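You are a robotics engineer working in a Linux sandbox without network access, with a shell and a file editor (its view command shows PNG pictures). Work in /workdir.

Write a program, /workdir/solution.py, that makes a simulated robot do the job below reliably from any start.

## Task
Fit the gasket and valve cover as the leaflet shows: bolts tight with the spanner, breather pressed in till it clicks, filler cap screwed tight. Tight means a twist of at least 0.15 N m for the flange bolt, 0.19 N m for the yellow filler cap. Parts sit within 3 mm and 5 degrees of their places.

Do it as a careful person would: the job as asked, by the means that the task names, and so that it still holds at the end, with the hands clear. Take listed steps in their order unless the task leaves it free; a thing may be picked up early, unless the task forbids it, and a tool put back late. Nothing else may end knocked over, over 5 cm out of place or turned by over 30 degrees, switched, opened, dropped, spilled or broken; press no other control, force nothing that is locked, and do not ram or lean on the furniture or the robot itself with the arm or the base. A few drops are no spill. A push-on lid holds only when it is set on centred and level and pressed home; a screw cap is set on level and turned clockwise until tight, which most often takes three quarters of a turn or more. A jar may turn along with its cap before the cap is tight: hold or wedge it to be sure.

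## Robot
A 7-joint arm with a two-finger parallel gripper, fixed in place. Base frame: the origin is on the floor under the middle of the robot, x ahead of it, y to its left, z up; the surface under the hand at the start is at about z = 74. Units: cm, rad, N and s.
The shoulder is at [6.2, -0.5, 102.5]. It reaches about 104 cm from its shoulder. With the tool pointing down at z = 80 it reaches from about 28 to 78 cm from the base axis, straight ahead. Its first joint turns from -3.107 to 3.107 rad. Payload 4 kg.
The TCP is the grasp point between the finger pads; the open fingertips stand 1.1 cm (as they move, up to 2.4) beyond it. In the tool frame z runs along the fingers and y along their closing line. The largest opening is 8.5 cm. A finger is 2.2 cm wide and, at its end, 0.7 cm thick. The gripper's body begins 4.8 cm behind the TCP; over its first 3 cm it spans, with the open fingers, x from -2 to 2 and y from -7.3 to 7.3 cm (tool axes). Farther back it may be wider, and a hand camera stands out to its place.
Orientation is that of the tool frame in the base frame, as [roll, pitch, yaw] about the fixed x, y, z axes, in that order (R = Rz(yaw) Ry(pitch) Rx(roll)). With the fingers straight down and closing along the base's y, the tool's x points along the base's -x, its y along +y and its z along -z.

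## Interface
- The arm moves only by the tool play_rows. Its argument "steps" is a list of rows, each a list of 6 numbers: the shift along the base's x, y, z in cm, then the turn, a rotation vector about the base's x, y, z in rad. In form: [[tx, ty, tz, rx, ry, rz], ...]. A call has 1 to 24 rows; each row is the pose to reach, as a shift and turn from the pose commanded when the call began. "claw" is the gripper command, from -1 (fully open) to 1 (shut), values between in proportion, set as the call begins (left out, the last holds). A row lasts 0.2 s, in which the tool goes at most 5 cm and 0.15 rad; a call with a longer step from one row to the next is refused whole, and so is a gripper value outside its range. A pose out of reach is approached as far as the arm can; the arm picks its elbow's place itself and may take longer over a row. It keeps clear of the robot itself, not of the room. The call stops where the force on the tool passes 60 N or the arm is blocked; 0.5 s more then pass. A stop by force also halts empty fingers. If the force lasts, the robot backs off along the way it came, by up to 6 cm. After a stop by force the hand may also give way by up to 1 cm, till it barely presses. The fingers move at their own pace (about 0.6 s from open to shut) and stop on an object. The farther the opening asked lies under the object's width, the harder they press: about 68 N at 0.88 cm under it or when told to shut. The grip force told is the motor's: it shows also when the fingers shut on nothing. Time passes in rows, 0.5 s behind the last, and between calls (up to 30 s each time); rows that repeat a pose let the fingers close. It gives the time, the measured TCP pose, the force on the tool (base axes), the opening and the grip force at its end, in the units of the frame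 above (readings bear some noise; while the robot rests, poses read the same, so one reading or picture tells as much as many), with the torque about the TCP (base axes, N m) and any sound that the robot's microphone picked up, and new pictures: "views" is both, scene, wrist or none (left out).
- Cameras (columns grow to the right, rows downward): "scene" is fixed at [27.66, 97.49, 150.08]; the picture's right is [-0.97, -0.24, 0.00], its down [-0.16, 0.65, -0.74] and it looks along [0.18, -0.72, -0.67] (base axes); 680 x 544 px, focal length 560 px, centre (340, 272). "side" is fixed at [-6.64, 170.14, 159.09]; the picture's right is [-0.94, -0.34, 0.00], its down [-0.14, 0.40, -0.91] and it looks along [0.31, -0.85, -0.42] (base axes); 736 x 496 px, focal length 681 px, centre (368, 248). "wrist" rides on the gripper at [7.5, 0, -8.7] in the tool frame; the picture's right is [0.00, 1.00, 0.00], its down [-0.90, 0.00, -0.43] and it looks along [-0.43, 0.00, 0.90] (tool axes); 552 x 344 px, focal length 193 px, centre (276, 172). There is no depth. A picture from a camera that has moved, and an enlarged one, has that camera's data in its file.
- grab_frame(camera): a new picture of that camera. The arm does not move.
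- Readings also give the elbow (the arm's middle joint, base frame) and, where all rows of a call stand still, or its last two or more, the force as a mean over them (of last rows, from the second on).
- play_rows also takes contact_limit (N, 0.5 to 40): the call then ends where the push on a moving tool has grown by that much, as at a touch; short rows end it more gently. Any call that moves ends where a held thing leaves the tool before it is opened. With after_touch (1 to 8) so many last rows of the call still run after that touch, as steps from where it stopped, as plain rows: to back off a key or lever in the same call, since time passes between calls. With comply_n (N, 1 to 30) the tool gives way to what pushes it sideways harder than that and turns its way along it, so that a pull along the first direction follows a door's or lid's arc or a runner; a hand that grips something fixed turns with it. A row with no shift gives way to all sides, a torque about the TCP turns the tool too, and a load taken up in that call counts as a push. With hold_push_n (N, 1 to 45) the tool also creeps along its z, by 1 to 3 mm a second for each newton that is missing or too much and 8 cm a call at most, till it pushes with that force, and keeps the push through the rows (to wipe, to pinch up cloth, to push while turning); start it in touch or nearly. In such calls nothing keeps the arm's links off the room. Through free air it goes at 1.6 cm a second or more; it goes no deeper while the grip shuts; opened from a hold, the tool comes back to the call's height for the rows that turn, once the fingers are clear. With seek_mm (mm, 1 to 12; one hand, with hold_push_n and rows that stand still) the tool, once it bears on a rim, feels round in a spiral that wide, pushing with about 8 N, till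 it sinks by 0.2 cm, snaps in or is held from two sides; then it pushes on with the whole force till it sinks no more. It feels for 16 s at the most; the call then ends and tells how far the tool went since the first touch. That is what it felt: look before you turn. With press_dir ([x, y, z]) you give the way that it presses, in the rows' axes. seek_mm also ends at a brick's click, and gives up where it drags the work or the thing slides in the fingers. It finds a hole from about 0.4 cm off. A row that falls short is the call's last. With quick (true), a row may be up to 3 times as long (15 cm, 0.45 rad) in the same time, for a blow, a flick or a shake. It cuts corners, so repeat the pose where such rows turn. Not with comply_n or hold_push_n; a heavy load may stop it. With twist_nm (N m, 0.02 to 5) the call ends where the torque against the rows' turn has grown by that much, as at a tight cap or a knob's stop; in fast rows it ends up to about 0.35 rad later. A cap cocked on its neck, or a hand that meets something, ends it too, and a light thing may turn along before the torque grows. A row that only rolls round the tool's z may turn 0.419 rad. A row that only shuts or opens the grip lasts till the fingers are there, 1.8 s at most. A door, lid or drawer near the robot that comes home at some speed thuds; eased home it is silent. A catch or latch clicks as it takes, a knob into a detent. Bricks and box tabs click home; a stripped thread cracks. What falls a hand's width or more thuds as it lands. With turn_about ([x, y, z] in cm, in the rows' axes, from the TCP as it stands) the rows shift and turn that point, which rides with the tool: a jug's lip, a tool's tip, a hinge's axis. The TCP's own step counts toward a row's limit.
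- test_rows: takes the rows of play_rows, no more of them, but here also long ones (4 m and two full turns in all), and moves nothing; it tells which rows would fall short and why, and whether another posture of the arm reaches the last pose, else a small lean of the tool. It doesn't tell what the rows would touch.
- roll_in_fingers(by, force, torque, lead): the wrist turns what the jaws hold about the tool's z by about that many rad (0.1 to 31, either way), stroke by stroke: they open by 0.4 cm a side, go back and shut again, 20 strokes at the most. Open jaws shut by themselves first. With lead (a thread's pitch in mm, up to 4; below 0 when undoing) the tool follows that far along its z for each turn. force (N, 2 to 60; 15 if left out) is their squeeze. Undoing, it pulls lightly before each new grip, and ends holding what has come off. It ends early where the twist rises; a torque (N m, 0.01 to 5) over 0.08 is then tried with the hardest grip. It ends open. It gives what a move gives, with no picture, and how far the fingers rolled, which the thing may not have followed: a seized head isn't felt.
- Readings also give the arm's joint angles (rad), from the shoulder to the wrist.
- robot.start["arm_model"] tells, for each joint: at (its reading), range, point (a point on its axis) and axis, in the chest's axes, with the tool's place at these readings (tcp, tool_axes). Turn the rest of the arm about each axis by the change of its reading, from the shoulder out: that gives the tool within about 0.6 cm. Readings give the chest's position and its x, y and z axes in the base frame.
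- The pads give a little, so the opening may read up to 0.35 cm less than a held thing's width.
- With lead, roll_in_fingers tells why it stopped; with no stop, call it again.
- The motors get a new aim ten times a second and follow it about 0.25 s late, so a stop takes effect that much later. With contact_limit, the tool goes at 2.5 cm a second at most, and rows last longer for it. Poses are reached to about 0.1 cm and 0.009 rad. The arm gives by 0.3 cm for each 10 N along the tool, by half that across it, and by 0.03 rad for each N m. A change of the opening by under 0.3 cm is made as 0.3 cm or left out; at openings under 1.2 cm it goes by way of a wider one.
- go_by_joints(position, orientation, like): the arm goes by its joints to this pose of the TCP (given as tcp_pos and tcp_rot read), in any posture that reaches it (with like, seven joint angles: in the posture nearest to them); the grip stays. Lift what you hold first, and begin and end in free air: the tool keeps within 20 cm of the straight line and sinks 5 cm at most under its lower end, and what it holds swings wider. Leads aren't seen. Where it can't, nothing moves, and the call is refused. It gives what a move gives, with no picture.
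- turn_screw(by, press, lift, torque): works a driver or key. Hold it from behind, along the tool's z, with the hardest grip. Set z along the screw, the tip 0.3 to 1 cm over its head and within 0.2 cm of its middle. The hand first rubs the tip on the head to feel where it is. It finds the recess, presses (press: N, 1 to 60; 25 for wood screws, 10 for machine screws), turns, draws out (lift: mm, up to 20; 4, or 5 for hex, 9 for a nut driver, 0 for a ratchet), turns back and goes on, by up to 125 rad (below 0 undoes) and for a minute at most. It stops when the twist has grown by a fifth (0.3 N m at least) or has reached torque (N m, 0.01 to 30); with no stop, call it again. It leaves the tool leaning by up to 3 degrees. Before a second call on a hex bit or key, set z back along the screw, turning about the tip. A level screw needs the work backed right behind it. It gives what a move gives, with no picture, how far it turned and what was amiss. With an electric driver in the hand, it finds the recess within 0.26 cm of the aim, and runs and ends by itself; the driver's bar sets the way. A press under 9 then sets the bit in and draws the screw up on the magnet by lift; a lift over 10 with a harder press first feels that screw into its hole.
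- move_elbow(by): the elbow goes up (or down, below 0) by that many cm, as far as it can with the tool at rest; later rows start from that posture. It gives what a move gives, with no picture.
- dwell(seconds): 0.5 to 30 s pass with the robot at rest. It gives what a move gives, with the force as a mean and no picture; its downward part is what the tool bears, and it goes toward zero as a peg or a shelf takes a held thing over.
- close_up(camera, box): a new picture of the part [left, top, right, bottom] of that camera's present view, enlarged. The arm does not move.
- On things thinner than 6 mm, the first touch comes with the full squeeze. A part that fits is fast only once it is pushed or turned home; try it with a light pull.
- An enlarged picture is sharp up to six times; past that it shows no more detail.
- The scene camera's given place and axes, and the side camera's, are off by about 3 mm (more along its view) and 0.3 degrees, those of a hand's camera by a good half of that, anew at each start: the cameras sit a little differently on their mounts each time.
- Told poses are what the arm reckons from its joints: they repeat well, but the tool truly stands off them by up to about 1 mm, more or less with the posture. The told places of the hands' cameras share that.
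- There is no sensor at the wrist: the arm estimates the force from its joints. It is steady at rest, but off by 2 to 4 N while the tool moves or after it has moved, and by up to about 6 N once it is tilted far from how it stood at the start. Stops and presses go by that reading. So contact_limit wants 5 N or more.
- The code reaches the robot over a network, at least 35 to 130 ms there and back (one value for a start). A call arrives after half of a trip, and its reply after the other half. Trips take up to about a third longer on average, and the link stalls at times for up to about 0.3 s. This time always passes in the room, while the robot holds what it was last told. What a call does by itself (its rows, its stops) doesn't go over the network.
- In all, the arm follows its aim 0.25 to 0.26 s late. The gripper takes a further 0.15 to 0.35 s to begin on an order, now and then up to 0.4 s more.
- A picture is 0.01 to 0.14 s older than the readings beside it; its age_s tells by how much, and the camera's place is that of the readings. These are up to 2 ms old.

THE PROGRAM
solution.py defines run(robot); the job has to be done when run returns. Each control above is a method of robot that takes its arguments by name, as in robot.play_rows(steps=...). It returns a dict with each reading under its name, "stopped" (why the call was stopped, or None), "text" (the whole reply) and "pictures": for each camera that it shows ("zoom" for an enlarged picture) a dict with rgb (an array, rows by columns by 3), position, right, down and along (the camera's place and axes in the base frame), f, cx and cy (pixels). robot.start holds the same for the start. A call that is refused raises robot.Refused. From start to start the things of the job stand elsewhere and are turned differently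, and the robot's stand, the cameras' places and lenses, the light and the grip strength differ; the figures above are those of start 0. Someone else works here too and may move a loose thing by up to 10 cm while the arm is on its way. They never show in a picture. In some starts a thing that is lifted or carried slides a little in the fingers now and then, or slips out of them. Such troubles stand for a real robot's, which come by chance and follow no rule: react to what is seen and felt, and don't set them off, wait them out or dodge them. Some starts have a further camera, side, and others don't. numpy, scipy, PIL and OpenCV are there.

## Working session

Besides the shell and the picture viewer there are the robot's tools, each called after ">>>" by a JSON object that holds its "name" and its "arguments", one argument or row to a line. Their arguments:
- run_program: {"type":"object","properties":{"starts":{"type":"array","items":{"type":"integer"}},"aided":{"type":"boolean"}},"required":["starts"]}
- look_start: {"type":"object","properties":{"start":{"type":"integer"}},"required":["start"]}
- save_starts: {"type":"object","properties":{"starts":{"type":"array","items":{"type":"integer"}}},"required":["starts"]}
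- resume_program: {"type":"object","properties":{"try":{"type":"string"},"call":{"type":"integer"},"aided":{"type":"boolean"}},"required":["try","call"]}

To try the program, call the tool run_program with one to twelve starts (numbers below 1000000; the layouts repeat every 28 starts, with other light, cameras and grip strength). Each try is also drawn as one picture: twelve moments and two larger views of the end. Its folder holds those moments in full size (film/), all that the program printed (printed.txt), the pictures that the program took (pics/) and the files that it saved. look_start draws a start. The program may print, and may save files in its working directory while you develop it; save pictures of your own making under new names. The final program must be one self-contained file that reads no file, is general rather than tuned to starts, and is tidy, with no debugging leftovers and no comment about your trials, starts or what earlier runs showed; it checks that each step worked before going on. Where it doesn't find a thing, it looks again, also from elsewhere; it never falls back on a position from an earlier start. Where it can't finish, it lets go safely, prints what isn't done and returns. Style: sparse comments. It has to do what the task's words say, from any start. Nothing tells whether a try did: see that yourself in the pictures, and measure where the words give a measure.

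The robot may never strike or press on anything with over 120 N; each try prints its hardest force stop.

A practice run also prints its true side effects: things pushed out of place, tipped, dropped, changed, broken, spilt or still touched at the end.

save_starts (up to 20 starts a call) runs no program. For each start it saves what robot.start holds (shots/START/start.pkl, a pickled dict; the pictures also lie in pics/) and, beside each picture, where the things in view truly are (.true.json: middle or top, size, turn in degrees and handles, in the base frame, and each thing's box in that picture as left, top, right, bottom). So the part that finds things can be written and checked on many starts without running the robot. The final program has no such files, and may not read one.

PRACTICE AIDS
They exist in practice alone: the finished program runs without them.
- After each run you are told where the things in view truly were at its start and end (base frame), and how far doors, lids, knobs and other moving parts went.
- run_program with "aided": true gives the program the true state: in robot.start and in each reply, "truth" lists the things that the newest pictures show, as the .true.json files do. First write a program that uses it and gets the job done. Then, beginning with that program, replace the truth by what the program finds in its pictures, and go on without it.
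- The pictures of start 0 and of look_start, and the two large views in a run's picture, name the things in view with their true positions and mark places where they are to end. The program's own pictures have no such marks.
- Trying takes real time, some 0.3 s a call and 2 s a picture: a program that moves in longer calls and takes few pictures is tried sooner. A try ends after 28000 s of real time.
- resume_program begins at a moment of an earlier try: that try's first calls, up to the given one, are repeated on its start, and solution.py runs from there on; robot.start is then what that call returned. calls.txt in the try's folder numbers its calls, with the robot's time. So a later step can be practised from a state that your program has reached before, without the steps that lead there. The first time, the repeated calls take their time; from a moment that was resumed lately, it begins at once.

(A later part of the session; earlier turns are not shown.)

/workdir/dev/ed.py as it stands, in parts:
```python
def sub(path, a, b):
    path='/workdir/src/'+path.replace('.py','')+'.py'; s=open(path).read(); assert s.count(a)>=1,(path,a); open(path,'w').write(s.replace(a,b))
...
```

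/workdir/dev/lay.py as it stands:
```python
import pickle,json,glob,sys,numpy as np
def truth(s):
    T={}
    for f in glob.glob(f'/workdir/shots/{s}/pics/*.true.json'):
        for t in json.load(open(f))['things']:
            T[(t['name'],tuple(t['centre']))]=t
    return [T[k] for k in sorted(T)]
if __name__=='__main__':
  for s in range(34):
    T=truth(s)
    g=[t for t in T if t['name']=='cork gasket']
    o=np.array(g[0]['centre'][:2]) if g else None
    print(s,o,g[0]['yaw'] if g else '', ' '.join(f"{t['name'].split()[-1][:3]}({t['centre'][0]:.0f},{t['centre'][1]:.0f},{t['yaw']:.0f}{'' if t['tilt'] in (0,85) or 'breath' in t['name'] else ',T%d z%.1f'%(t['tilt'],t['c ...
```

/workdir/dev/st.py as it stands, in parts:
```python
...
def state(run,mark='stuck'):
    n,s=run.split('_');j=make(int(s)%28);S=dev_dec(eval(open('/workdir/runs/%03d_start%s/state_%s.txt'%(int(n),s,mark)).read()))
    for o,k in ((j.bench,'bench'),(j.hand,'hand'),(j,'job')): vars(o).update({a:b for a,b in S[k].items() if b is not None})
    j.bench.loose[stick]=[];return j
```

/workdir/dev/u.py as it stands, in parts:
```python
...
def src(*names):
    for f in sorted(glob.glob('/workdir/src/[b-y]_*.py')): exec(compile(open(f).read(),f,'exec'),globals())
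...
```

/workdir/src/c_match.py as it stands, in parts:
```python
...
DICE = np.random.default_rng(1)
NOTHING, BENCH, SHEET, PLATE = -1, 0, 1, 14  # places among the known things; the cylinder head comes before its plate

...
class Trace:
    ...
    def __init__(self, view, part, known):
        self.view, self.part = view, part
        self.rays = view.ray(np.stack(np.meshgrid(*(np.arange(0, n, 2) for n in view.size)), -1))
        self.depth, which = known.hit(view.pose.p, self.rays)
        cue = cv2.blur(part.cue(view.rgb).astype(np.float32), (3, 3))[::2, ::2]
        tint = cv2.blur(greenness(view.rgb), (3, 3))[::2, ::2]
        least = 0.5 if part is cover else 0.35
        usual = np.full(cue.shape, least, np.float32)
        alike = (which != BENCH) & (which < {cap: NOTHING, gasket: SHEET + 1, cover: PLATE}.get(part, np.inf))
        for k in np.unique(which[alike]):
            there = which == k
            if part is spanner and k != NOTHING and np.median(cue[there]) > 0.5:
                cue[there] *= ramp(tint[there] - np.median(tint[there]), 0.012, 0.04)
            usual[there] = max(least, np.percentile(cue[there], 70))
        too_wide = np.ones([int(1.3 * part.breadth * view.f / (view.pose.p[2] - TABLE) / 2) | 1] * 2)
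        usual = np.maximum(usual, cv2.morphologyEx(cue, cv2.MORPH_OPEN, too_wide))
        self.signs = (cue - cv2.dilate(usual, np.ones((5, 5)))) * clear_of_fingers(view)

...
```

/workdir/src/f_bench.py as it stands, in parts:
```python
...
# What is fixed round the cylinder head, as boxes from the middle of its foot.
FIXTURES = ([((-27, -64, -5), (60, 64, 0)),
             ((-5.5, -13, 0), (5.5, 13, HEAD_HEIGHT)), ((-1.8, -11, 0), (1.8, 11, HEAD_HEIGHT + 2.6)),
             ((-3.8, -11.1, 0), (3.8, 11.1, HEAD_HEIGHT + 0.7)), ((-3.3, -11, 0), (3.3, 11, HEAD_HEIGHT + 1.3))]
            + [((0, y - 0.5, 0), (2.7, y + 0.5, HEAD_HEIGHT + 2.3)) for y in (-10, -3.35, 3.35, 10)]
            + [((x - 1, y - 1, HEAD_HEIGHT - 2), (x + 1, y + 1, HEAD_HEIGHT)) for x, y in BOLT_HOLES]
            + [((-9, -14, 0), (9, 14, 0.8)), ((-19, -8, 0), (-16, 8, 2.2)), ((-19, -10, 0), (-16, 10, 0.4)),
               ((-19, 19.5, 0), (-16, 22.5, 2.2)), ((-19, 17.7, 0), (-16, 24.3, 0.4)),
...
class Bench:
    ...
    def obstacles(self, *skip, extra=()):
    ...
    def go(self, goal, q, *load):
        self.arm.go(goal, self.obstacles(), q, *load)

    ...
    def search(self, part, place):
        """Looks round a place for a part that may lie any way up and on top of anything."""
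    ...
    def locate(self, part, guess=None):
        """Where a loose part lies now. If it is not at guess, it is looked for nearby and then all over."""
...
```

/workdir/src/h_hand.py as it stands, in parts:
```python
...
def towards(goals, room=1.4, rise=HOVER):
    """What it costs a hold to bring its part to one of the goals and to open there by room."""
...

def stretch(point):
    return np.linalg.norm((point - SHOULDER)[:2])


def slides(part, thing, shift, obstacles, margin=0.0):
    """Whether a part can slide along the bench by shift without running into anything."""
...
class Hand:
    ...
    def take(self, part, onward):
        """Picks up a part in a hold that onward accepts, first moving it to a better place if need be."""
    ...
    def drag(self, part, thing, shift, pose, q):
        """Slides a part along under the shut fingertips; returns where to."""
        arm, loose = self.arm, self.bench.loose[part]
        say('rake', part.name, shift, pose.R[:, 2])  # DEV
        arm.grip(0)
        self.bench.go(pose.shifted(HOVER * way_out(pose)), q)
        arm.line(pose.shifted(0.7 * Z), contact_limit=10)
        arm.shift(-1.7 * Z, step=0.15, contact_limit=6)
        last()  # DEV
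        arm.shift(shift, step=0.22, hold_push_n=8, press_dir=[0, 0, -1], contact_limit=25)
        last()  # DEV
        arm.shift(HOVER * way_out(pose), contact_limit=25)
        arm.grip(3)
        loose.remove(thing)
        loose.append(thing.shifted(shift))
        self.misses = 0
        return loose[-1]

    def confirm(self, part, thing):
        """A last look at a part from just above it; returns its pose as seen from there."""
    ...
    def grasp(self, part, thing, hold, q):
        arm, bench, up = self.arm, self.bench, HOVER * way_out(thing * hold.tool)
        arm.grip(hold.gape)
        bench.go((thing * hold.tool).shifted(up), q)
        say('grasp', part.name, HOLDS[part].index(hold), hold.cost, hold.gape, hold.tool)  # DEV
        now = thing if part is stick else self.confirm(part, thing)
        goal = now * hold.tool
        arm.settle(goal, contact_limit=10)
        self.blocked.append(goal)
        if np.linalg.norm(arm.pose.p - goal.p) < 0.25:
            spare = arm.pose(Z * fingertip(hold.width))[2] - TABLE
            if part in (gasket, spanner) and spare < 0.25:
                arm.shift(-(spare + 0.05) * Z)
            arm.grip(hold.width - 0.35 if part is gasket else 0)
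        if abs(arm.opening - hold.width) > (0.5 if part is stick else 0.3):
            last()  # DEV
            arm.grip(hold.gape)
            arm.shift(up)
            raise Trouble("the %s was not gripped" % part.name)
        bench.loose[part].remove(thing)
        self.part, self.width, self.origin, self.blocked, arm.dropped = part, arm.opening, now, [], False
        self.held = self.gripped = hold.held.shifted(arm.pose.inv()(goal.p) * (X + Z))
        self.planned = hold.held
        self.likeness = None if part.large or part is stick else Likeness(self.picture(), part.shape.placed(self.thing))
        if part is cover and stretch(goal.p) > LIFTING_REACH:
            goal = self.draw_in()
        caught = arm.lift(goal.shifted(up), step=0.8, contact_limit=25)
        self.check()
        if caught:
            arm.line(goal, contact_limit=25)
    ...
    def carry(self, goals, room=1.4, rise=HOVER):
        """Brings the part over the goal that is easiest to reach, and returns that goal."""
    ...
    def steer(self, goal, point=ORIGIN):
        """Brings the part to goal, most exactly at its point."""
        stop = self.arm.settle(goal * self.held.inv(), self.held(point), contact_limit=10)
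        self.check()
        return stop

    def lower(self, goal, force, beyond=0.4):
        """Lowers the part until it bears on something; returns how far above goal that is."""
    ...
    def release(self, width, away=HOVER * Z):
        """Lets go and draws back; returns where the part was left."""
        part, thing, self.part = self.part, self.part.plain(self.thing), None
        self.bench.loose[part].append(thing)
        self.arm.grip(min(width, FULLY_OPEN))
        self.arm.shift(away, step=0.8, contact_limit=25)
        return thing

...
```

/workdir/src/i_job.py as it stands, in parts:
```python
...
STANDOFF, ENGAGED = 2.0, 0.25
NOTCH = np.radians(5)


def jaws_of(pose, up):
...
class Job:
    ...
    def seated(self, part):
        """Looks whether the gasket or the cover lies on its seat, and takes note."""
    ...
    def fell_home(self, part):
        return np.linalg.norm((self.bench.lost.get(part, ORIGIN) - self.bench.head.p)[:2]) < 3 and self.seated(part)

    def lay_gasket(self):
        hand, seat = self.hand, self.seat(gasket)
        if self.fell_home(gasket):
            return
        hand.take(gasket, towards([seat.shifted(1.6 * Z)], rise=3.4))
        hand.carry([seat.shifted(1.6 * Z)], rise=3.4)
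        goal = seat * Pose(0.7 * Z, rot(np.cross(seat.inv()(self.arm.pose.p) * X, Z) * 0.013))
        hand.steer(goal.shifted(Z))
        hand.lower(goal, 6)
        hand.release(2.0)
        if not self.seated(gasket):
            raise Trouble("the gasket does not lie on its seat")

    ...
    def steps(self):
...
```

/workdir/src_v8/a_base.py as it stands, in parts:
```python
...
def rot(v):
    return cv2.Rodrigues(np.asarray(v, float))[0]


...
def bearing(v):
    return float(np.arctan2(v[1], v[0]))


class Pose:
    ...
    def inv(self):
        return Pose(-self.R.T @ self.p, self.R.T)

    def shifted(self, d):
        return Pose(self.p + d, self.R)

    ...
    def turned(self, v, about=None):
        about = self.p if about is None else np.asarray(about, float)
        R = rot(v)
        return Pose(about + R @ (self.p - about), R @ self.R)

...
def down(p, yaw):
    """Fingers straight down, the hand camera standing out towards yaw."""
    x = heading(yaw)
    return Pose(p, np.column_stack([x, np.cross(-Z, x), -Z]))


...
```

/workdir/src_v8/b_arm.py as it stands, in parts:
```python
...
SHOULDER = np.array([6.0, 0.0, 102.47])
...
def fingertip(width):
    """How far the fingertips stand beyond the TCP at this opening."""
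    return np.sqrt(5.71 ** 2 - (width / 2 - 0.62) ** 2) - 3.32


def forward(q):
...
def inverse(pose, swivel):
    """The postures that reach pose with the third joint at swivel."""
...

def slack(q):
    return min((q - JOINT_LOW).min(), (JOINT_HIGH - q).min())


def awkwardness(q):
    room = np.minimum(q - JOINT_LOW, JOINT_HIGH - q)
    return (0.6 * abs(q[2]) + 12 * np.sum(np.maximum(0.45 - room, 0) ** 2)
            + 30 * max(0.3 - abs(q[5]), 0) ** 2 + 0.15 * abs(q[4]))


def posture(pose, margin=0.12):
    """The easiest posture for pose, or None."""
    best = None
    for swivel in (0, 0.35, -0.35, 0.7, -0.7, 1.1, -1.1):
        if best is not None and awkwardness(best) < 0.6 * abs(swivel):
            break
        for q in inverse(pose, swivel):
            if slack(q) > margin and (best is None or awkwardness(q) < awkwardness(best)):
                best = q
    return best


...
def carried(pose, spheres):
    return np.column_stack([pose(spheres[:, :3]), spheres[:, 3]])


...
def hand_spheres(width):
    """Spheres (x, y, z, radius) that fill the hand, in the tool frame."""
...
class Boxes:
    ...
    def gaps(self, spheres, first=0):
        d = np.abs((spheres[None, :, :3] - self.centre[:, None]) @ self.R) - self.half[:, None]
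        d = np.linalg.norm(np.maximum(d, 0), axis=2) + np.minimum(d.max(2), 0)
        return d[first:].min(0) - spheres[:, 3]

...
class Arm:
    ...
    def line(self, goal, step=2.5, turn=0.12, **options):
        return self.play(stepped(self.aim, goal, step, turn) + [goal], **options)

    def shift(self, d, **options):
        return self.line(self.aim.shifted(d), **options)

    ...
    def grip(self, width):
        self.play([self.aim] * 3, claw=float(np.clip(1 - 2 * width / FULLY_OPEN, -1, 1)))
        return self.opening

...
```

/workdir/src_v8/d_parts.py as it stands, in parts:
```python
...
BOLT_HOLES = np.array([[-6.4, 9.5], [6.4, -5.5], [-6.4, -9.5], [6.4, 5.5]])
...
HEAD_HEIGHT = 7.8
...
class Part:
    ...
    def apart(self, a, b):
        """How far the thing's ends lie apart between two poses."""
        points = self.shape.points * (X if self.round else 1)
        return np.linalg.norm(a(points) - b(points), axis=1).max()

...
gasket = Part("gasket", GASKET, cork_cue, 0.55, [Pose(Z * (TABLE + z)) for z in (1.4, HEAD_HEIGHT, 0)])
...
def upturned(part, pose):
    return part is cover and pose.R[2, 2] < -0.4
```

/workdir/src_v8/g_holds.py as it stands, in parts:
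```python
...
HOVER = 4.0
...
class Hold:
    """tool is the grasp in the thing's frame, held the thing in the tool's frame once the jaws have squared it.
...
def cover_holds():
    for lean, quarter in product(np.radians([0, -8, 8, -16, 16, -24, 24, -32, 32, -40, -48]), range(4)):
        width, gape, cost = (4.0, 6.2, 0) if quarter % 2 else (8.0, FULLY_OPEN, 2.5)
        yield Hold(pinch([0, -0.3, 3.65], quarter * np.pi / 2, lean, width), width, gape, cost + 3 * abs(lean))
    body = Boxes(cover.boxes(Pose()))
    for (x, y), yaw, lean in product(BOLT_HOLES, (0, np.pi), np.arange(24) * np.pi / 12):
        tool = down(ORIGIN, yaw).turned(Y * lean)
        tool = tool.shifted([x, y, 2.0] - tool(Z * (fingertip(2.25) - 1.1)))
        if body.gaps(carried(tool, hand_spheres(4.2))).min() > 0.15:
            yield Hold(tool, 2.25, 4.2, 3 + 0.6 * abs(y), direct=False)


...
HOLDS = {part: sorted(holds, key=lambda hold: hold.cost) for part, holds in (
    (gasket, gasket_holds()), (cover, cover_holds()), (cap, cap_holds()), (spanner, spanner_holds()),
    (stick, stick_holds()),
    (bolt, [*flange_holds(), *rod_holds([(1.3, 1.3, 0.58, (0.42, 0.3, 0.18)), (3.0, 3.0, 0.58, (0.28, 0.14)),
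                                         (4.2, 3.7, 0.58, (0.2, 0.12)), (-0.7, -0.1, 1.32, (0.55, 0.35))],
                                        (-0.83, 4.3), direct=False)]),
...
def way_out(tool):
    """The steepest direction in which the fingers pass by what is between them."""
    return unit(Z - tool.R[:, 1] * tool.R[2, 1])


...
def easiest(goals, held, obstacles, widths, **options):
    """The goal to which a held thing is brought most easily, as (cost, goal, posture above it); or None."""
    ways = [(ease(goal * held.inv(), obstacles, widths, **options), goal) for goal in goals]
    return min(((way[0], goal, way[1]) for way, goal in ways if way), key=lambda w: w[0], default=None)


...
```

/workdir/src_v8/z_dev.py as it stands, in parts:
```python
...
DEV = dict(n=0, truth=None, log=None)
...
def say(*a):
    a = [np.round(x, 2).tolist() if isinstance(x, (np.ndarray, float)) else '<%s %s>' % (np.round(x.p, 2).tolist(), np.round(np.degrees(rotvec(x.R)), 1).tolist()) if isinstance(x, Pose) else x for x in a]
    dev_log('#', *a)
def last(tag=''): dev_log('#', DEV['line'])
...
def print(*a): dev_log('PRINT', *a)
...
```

View /workdir/dev/v.png

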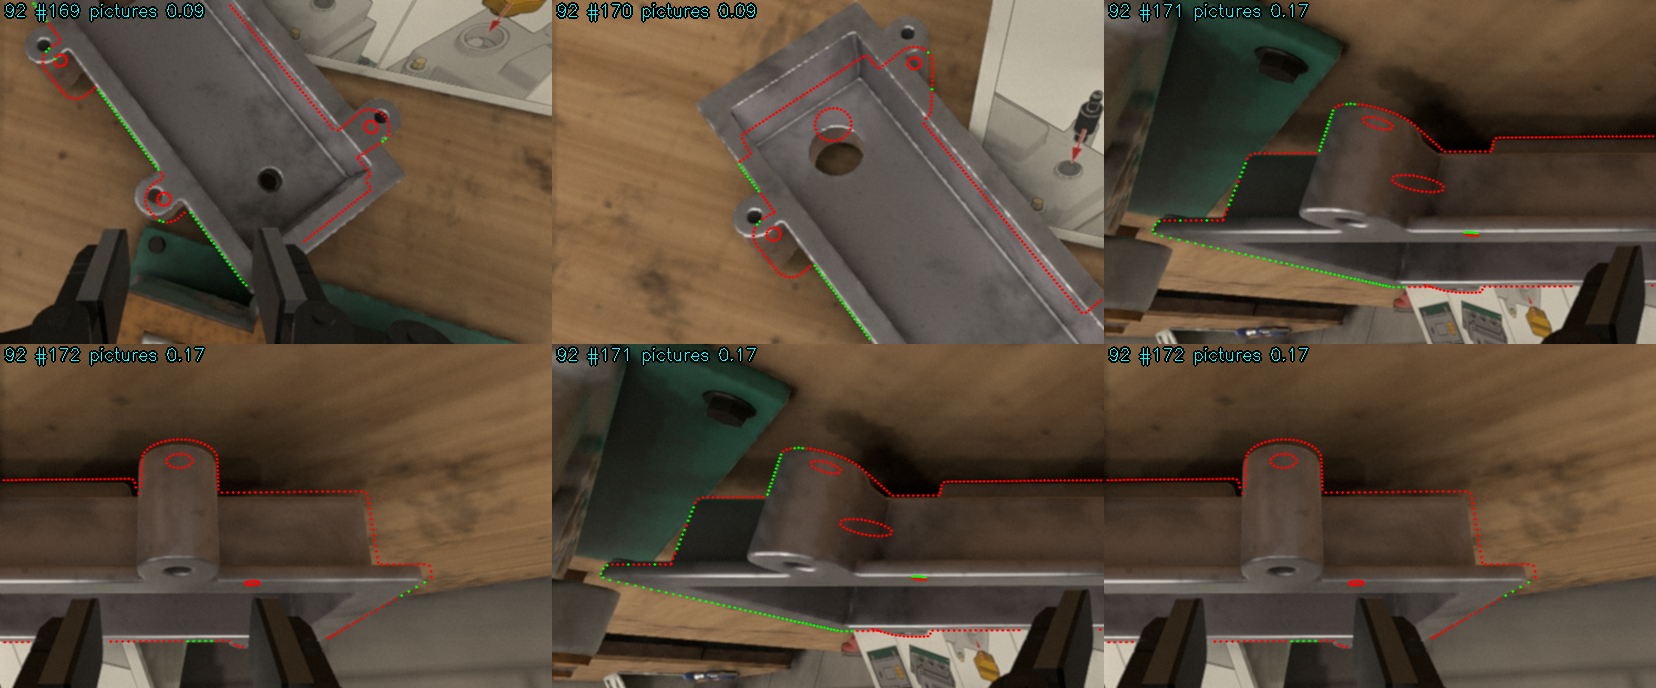

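```bash
cd /workdir; cat > dev/e1.py <<'E'
exec(open('dev/ed.py').read())
sub('g_holds.py','''        if body.gaps(carried(tool, hand_spheres(4.2))).min() > 0.15:
            yield Hold(tool, 2.25, 4.2, 3 + 0.6 * abs(y), direct=False)
''','''        for tool in [tool.shifted(X * np.sign(x) * d) for d in (0, 0.2, 0.4, 0.6)]:
            way = [tool.shifted(-Z * np.sign(tool.R[2, 2]) * d) for d in np.arange(0, 3, 0.3)]
            if all(body.gaps(carried(pose, hand_spheres(4.2))).min() > 0.2 for pose in way):
                yield Hold(tool, 2.25, 4.2, 3 + 0.6 * abs(y), direct=False)
                break
''')
sub('h_hand.py','''        arm.grip(hold.gape)
        bench.go((thing * hold.tool).shifted(up), q)
''','''        self.blocked.append(thing * hold.tool)
        arm.grip(hold.gape)
        bench.go((thing * hold.tool).shifted(up), q)
''')
sub('h_hand.py','now = thing if part is stick else self.confirm(part, thing)','now = thing if part is stick or upturned(part, thing) else self.confirm(part, thing)')
sub('h_hand.py','''        self.blocked.append(goal)
        if np.linalg.norm(arm.pose.p - goal.p) < 0.25:''','''        if np.linalg.norm(arm.pose.p - goal.p) < 0.25:''')
sub('h_hand.py','''            last()  # DEV
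            arm.grip(hold.gape)
            arm.shift(up)
''','''            last()  # DEV
            self.misses += 1
            arm.grip(hold.gape)
            arm.shift(up)
''')
sub('h_hand.py','''        self.part, self.width, self.origin, self.blocked, arm.dropped = part, arm.opening, now, [], False
''','''        self.part, self.width, self.origin, arm.dropped = part, arm.opening, now, False
        self.blocked, self.misses = [], 0
''')
sub('f_bench.py','''FIXTURES = ([((-27, -64, -5), (60, 64, 0)),
             ((-5.5, -13, 0), (5.5, 13, HEAD_HEIGHT)), ((-1.8, -11, 0), (1.8, 11, HEAD_HEIGHT + 2.6)),
             ((-3.8, -11.1, 0), (3.8, 11.1, HEAD_HEIGHT + 0.7)), ((-3.3, -11, 0), (3.3, 11, HEAD_HEIGHT + 1.3))]
            + [((0, y - 0.5, 0), (2.7, y + 0.5, HEAD_HEIGHT + 2.3)) for y in (-10, -3.35, 3.35, 10)]
            + [((x - 1, y - 1, HEAD_HEIGHT - 2), (x + 1, y + 1, HEAD_HEIGHT)) for x, y in BOLT_HOLES]
''','''CASTING = ([((-x, -y, 0), (x, y, HEAD_HEIGHT + z)) for x, y, z in (
    (5.5, 13, 0), (3.8, 11.1, 0.7), (3.3, 11, 1.3), (1.8, 11, 2.6))]
           + [((0, y - 0.5, 0), (2.7, y + 0.5, HEAD_HEIGHT + 2.3)) for y in (-10, -3.35, 3.35, 10)]
           + [((x - 1, y - 1, HEAD_HEIGHT - 2), (x + 1, y + 1, HEAD_HEIGHT)) for x, y in BOLT_HOLES])
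FIXTURES = ([((-27, -64, -5), (60, 64, 0))] + CASTING
''')
sub('c_match.py',"NOTHING, BENCH, SHEET, PLATE = -1, 0, 1, 14  # places among the known things; the cylinder head comes before its plate","NOTHING, BENCH, SHEET = -1, 0, 1  # places among the known things; the cylinder head's boxes come next")
sub('c_match.py',"alike = (which != BENCH) & (which < {cap: NOTHING, gasket: SHEET + 1, cover: PLATE}.get(part, np.inf))","alike = (which != BENCH) & (which <= {cap: -np.inf, gasket: SHEET, cover: SHEET + len(CASTING)}.get(part, np.inf))")
E
python3 dev/e1.py; W=330 dev/lg.sh 36_95 0 900 'body|TROUBLE.*arm' | head -5; grep -h "robot's body" runs/0[23]*/log.txt | sed 's/.*\] \(\[[^]]*\]\) F.* q /\1 /' | cut -c1-120 | head; grep -c "robot's body" runs/0[23]*/log.txt | grep -v ':0'; grep -h "draw in" runs/036*/log.txt
```

```text
67 165.6 play {'contact_limit': 25} [38.47, -8.23, 104.89] [-2.88, -0.56, -0.126] F [-0.7, 1.1, 1.3] T [0.02, -0.07, -0.28] o 1.2 0.0  ["out of reach, approached as far as the arm can: row 2 (row 2: the arm would meet the robot's body; short by 0.5 cm and 0.017 rad)"] swing/go q [-0.764, -0.169, -0.019, 2.194, -0.693, 0.929, 1.0
# TROUBLE drill gasket the arm was stopped on its way: out of reach
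68 166.4 play {'contact_limit': 25} [38.51, -8.3, 104.84] [-2.88, -0.56, -0.126] F [-1.0, 1.3, 1.2] T [-0.08, -0.05, -0.3] o 1.2 0.0  ["out of reach, approached as far as the arm can: row 1 (row 1: the arm would meet the robot's body; short by 1.5 cm and 0.0 rad)"] let_go/attempt q [-0.764, -0.166, -0.019, 2.192, -0.693, 0.929, 
76 190.8 play {'contact_limit': 25} [38.55, -8.3, 104.83] [-2.876, -0.558, -0.126] F [-0.9, 1.5, 3.3] T [-0.01, 0.24, -0.38] o 1.2 0.0  ["out of reach, approached as far as the arm can: row 2 (row 2: the arm would meet the robot's body; short by 0.5 cm and 0.017 rad)"] swing/go q [-0.745, -0.164, -0.003, 2.19, -0.689, 0.929, 1.0
# TROUBLE drill gasket the arm was stopped on its way: out of reach
[2.639, 0.967, 0.819] [0.869, 0.927, -0.435, 2.279, 0.433, 1.154, -0.689]
[2.639, 0.965, 0.819] [0.867, 0.923, -0.436, 2.279, 0.433, 1.155, -0.688]
[-2.918, 0.787, 0.031] [-0.286, 0.569, -0.033, 2.32, -0.005, 1.065, 0.192]
[-2.918, 0.787, 0.031] [-0.286, 0.565, -0.033, 2.318, -0.005, 1.068, 0.192]
[-2.881, -0.564, -0.131] [-0.777, -0.168, -0.019, 2.197, -0.698, 0.927, 1.08]
[-2.881, -0.564, -0.131] [-0.777, -0.169, -0.019, 2.197, -0.696, 0.927, 1.08]
[-2.88, -0.56, -0.126] [-0.764, -0.169, -0.019, 2.194, -0.693, 0.929, 1.068]
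[-2.88, -0.56, -0.126] [-0.764, -0.166, -0.019, 2.192, -0.693, 0.929, 1.07]
[-2.876, -0.558, -0.126] [-0.745, -0.164, -0.003, 2.19, -0.689, 0.929, 1.065]
[-2.876, -0.558, -0.126] [-0.745, -0.164, -0.003, 2.19, -0.689, 0.929, 1.065]
runs/027_start44/log.txt:4
runs/035_start95/log.txt:2
runs/036_start95/log.txt:4
```

```bash
cd /workdir; cat > dev/t3.py <<'E'
exec(open('/workdir/dev/u.py').read());src()
import re
Q=[]
for f in glob.glob('/workdir/runs/03[2-6]*/log.txt'):
    for l in open(f):
        m=re.search(r' q (\[[^\]]*\])',l)
        if m and l[0]!='#': Q.append(eval(m.group(1)))
Q=np.array(Q);print(len(Q),np.percentile(Q[:,1],[0,.1,1,5]))
U=np.unique(np.round(Q[Q[:,1]<-0.05][:,:4],1),axis=0);print(U[:40].tolist())
for q in ([0.869, 0.927, -0.435, 2.279, 0.433, 1.154, -0.689],[-0.286, 0.569, -0.033, 2.32, -0.005, 1.065, 0.192],[-0.777, -0.168, -0.019, 2.197, -0.698, 0.927, 1.08]):
    e,w,t=forward(np.array(q));print(e,w,t.p,t([8,0,-10]))
im=cv2.imread('/workdir/start0/pics/000_side.png');cv2.imwrite('/workdir/dev/v.png',im)
E
python3 dev/t3.py
```

```text
12616 [-0.785 -0.64  -0.127  0.183]
[[-3.1, -0.1, -2.3, 1.9], [-3.0, -0.2, -2.2, 2.0], [-2.9, -0.2, -2.0, 2.0], [-2.8, -0.1, -2.1, 2.0], [-2.7, -0.1, -2.0, 2.0], [-2.7, -0.1, -1.9, 2.0], [-2.4, -0.3, -1.8, 2.0], [-2.4, -0.3, -1.4, 1.9], [-2.3, -0.5, -1.3, 1.8], [-2.2, -0.8, -1.3, 2.1], [-2.2, -0.5, -1.3, 1.8], [-2.2, -0.5, -1.2, 1.9], [-2.2, -0.4, -1.2, 1.9], [-2.1, -0.7, -1.2, 2.1], [-2.1, -0.7, -1.1, 2.1], [-2.1, -0.6, -1.0, 1.9], [-2.0, -0.7, -1.2, 2.0], [-2.0, -0.7, -0.9, 2.2], [-2.0, -0.6, -0.9, 1.9], [-1.9, -0.7, -1.0, 2.0], [-1.9, -0.7, -1.0, 2.3], [-1.9, -0.7, -0.9, 2.3], [-1.9, -0.7, -0.8, 2.2], [-1.8, -0.6, -0.7, 2.3], [-1.8, -0.6, -0.6, 2.3], [-1.7, -0.5, -0.5, 2.3], [-1.7, -0.4, -0.5, 2.2], [-1.7, -0.3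, -0.5, 2.1], [-1.7, -0.2, -0.5, 2.1], [-1.4, -0.3, -0.4, 2.2], [-1.4, -0.3, -0.4, 2.3], [-1.4, -0.1, -0.3, 2.3], [-1.3, -0.1, -0.2, 2.3], [-0.8, -0.2, -0.0, 2.2], [-0.8, -0.1, -0.0, 2.2], [-0.8, -0.1, -0.0, 2.3], [-0.7, -0.2, -0.0, 2.2], [-0.7, -0.1, 0.1, 2.3], [-0.6, -0.2, -0.1, 2.3], [-0.6, -0.2, 0.0, 2.3]]
[ 28.624  24.935 127.722] [17.658 29.377 98.564] [13.327  2.884 83.181] [17.823 14.766 81.565]
[ 27.413  -7.527 137.911] [ 35.487  -7.755 107.499] [13.908 -1.525 86.22 ] [26.524 -3.364 87.428]
[  0.157   4.091 143.948] [ 21.492 -14.387 130.036] [ 38.377  -8.584 104.767] [ 39.623 -11.348 117.209]
```

View /workdir/dev/v.png

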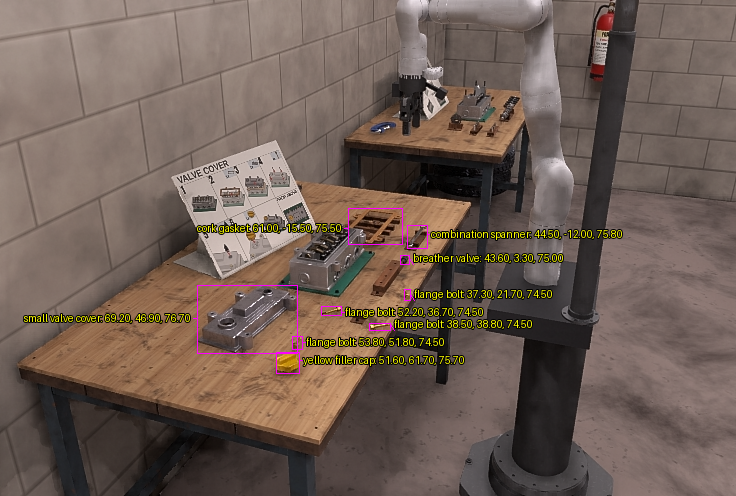

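```bash
cd /workdir; cat > dev/e1.py <<'E'
exec(open('dev/ed.py').read())
sub('b_arm.py','''    """The easiest posture for pose, or None."""
    best = None
    for swivel in (0, 0.35, -0.35, 0.7, -0.7, 1.1, -1.1):
        if best is not None and awkwardness(best) < 0.6 * abs(swivel):
            break
        for q in inverse(pose, swivel):
            if slack(q) > margin and (best''','''    """The easiest posture for pose that keeps the hand off the arm's foot and the elbow off the mast; or None."""
    best = None
    for swivel in (0, 0.35, -0.35, 0.7, -0.7, 1.1, -1.1):
        if stretch(pose.p) < 14 or best is not None and awkwardness(best) < 0.6 * abs(swivel):
            break
        for q in inverse(pose, swivel):
            if slack(q) > margin and q[1] > -0.08 and (best''')
sub('h_hand.py','''def stretch(point):
    return np.linalg.norm((point - SHOULDER)[:2])


''','')
sub('b_arm.py','''def slack(q):''','''def stretch(point):
    return np.linalg.norm((point - SHOULDER)[:2])


def slack(q):''')
E
python3 dev/e1.py; cat > dev/t1.py <<'E'
exec(open('/workdir/dev/st.py').read())
import time
print=_print
print(len(HOLDS[cover]),len(HOLDS[gasket]))
for run,mark in (('36_84','3r'),('36_89','2r'),('36_94','2r')):
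  for p,v in (([0,-2,0.95],[5,0,0]),([0.5,-2.3,1.1],[6,-2,0]),([0,2,0.95],[-5,0,0]),([1,0,0.4],[0,4,0]),([-1,0,0.4],[0,-4,0]),([0,0,0.6],[0,0,6]),([0,0.8,0.3],[-1.5,0,0]),([2.5,0,1.1],[0,12,0]),([-2.5,1,1.3],[0,-14,4])):
    OUT=[];j=state(run,mark);b,h=j.bench,j.hand
    b.loose[gasket]=[b.head*Pose(p,rot(np.radians(v)))]
    h.blocked=[];h.part=None;b.lost={}
    t=time.time()
    try: j.lay_gasket()
    except Trouble as e: print('T',e)
    print(run,p,[(o[:4],np.round(HOLDS[gasket][int(o.split()[2])].tool.p,1).tolist()) if o[:4]=='gras' else o[:28] for o in OUT if o[:4] in('gras','rake','draw')][:4],round(time.time()-t))
E
python3 dev/t1.py -v
```

```text
164 720
36_84 [0, -2, 0.95] [('gras', [-4.7, 4.3, 2.5])] 0
36_84 [0.5, -2.3, 1.1] [('gras', [4.7, 0.3, 2.6])] 1
36_84 [0, 2, 0.95] [('gras', [-4.7, -4.3, 2.5])] 0
36_84 [1, 0, 0.4] [('gras', [4.7, 0.0, 2.5]), ('gras', [-4.7, 4.3, 2.3])] 3
36_84 [-1, 0, 0.4] [('gras', [-4.7, -4.3, 2.5]), ('gras', [-4.7, 4.3, 2.3])] 3
T the gasket cannot be reached
36_84 [0, 0, 0.6] [] 8
T the gasket cannot be reached
36_84 [0, 0.8, 0.3] [] 10
36_84 [2.5, 0, 1.1] [('gras', [4.7, -0.3, 2.4])] 1
36_84 [-2.5, 1, 1.3] [('gras', [-4.7, -4.3, 2.3])] 0
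36_89 [0, -2, 0.95] [('gras', [-4.7, 4.3, 2.5])] 0
36_89 [0.5, -2.3, 1.1] [('gras', [4.7, 2.8, 2.3]), ('gras', [-4.7, 4.0, 2.4])] 1
36_89 [0, 2, 0.95] [('gras', [-4.7, -4.3, 2.5])] 0
36_89 [1, 0, 0.4] [('gras', [4.7, -0.3, 2.6]), ('gras', [-4.7, -4.0, 2.4])] 3
36_89 [-1, 0, 0.4] [('gras', [-4.7, -4.3, 2.5]), ('gras', [-4.7, 4.3, 2.3])] 3
T the gasket cannot be reached
36_89 [0, 0, 0.6] [] 8
T the gasket cannot be reached
36_89 [0, 0.8, 0.3] [] 9
36_89 [2.5, 0, 1.1] [('gras', [2.0, -12.1, 2.4]), ('gras', [-4.7, 4.3, 2.3])] 2
36_89 [-2.5, 1, 1.3] [('gras', [-4.7, -4.3, 2.3])] 0
36_94 [0, -2, 0.95] [('gras', [-4.7, 4.3, 2.5])] 0
36_94 [0.5, -2.3, 1.1] [('gras', [4.7, 0.3, 2.6])] 1
36_94 [0, 2, 0.95] [('gras', [-4.7, -4.3, 2.5])] 1
36_94 [1, 0, 0.4] [('gras', [4.7, 0.0, 2.5]), ('gras', [-4.7, 4.3, 2.3])] 3
36_94 [-1, 0, 0.4] [('gras', [-4.7, -4.3, 2.5]), ('gras', [-4.7, 4.3, 2.3])] 3
T the gasket cannot be reached
36_94 [0, 0, 0.6] [] 8
T the gasket cannot be reached
36_94 [0, 0.8, 0.3] [] 9
36_94 [2.5, 0, 1.1] [('gras', [2.0, -12.1, 2.4]), ('gras', [-4.7, 4.3, 2.3])] 3
36_94 [-2.5, 1, 1.3] [('gras', [-4.7, -4.3, 2.3])] 0
```

```bash
cd /workdir; cat > dev/e1.py <<'E'
exec(open('dev/ed.py').read())
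sub('i_job.py','''    def lay_gasket(self):
        hand, seat = self.hand, self.seat(gasket)
        if self.fell_home(gasket):
            return
''','''    def nudge_gasket(self, thing):
        """Pushes the gasket flush with the head where it overhangs most; returns whether that could be reached."""
        arm, seat = self.arm, self.seat(gasket)
        over, edge, out = max((((thing(p) - seat(p)) @ (seat.R @ n), seat(p), seat.R @ n) for p, n in HEAD_EDGES),
                              key=lambda site: site[0])
        starts = [down(edge + 1.1 * out + (fingertip(0) - 0.7) * Z, bearing(out) + turn)
                  .turned(np.cross(out, Z) * lean + out * aside, edge).shifted((over + 0.9) * out)
                  for turn, lean, aside in product((0, np.pi), (0.2, 0.35), (0, 0.25, -0.25))]
        way = easiest(starts, Pose(), self.bench.obstacles(), (0,))
        say('nudge', over, seat.inv()(edge), bool(way))  # DEV
        if way:
            arm.grip(0)
            self.bench.go(way[1].shifted(HOVER * way_out(way[1])), way[2])
            arm.line(way[1], contact_limit=10)
            arm.shift(-(over + 1.1) * out, step=0.15, contact_limit=6)
            last()  # DEV
            arm.shift(out)
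            arm.shift(HOVER * way_out(way[1]))
        return bool(way)

    def nudged_home(self):
        """Works a gasket that lies almost on its seat into place; returns whether it then is there."""
        bench, seat = self.bench, self.seat(gasket)
        for _ in range(4):
            if any(gasket.apart(pose, seat) > 3 for pose in bench.loose[gasket]):
                break
            thing = bench.locate(gasket, *bench.loose[gasket])
            if gasket.apart(thing, seat) > 3 or not self.nudge_gasket(thing):
                break
            if self.seated(gasket):
                return True
        return False

    def lay_gasket(self):
        hand, seat = self.hand, self.seat(gasket)
        if self.fell_home(gasket) or self.nudged_home():
            return
''')
sub('i_job.py','''NOTCH = np.radians(5)
''','''NOTCH = np.radians(5)
HEAD_EDGES = [(13 * s * Y, s * Y) for s in (-1, 1)] + [(5.5 * s * X + y * Y, s * X) for s in (-1, 1) for y in (-12.4, 12.4)]
''')
E
python3 dev/e1.py; cat > exp/nudge.py <<'E'
_steps = dev_steps
def dev_steps(job, steps):
    hand, rng = job.hand, DEV['rng']
    def off():
        seat = job.seat(gasket)
        hand.take(gasket, towards([seat.shifted(1.6 * Z)], rise=3.4))
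        hand.carry([seat.shifted(1.6 * Z)], rise=3.4)
        d = Pose([rng.uniform(-1.2, 0.7), rng.choice([-2, -0.9, 0, 0, 0.8, 1.8]), 0], rot(Z * rng.choice([0, 0, 0.06, -0.09])))
        hand.steer((seat * d).shifted(3 * Z))
        hand.lower((seat * d).shifted(1.5 * Z), 6)
        hand.release(2.0)
        builtins.print(np.round(d.p[:2], 1), round(d.yaw, 2), job.seated(gasket), end=' ')
    def lay():
        if not job.bench.fitted[gasket]: steps[2][1]()
    return _steps(job, steps[:2] + [('off', off), ('lay', lay)])
def dev_end(undone):
    builtins.print(undone[:1], '; '.join(DEV['troubles']))
E
./build.sh exp/nudge.py; grep -n "rng" src/z_dev.py | head -5; dev/mk.sh 0 13 27 2>&1 | tail -5
```

```text
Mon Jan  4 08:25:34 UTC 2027
26:        self.start = s; DEV['rng'] = np.random.default_rng(int(abs(sum(s['pictures']['scene']['position'])) * 1000) + SEED)
30:            if name == 'go_by_joints' and part and INJECT.get(part.name, 0) > DEV['rng'].random():
32:                t = min(DEV['rng'].uniform(0.1, 1.15), 1); q = job.arm.q + t * (np.array(kw['like']) - job.arm.q); P = forward(q)[2]
35:                self.r.play_rows(steps=[[0] * 6] * 4, claw=float(max(1 - 2 * (job.arm.opening + DEV['rng'].uniform(0.8, 2.5)) / 8.5, -1)))
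0 ok calls 355 sim 573 cpu 17 
13 ok calls 368 sim 619 cpu 18 aside bolt 24 True [-13.42  -9.55   0.66]
27 ok calls 398 sim 688 cpu 22 aside bolt 24 True [-11.28 -13.76   0.66] | aside bolt 24 True [-10.29   2.93   0.66] | aside bolt 24 True [ -5.35 -13.97   0.66]
```

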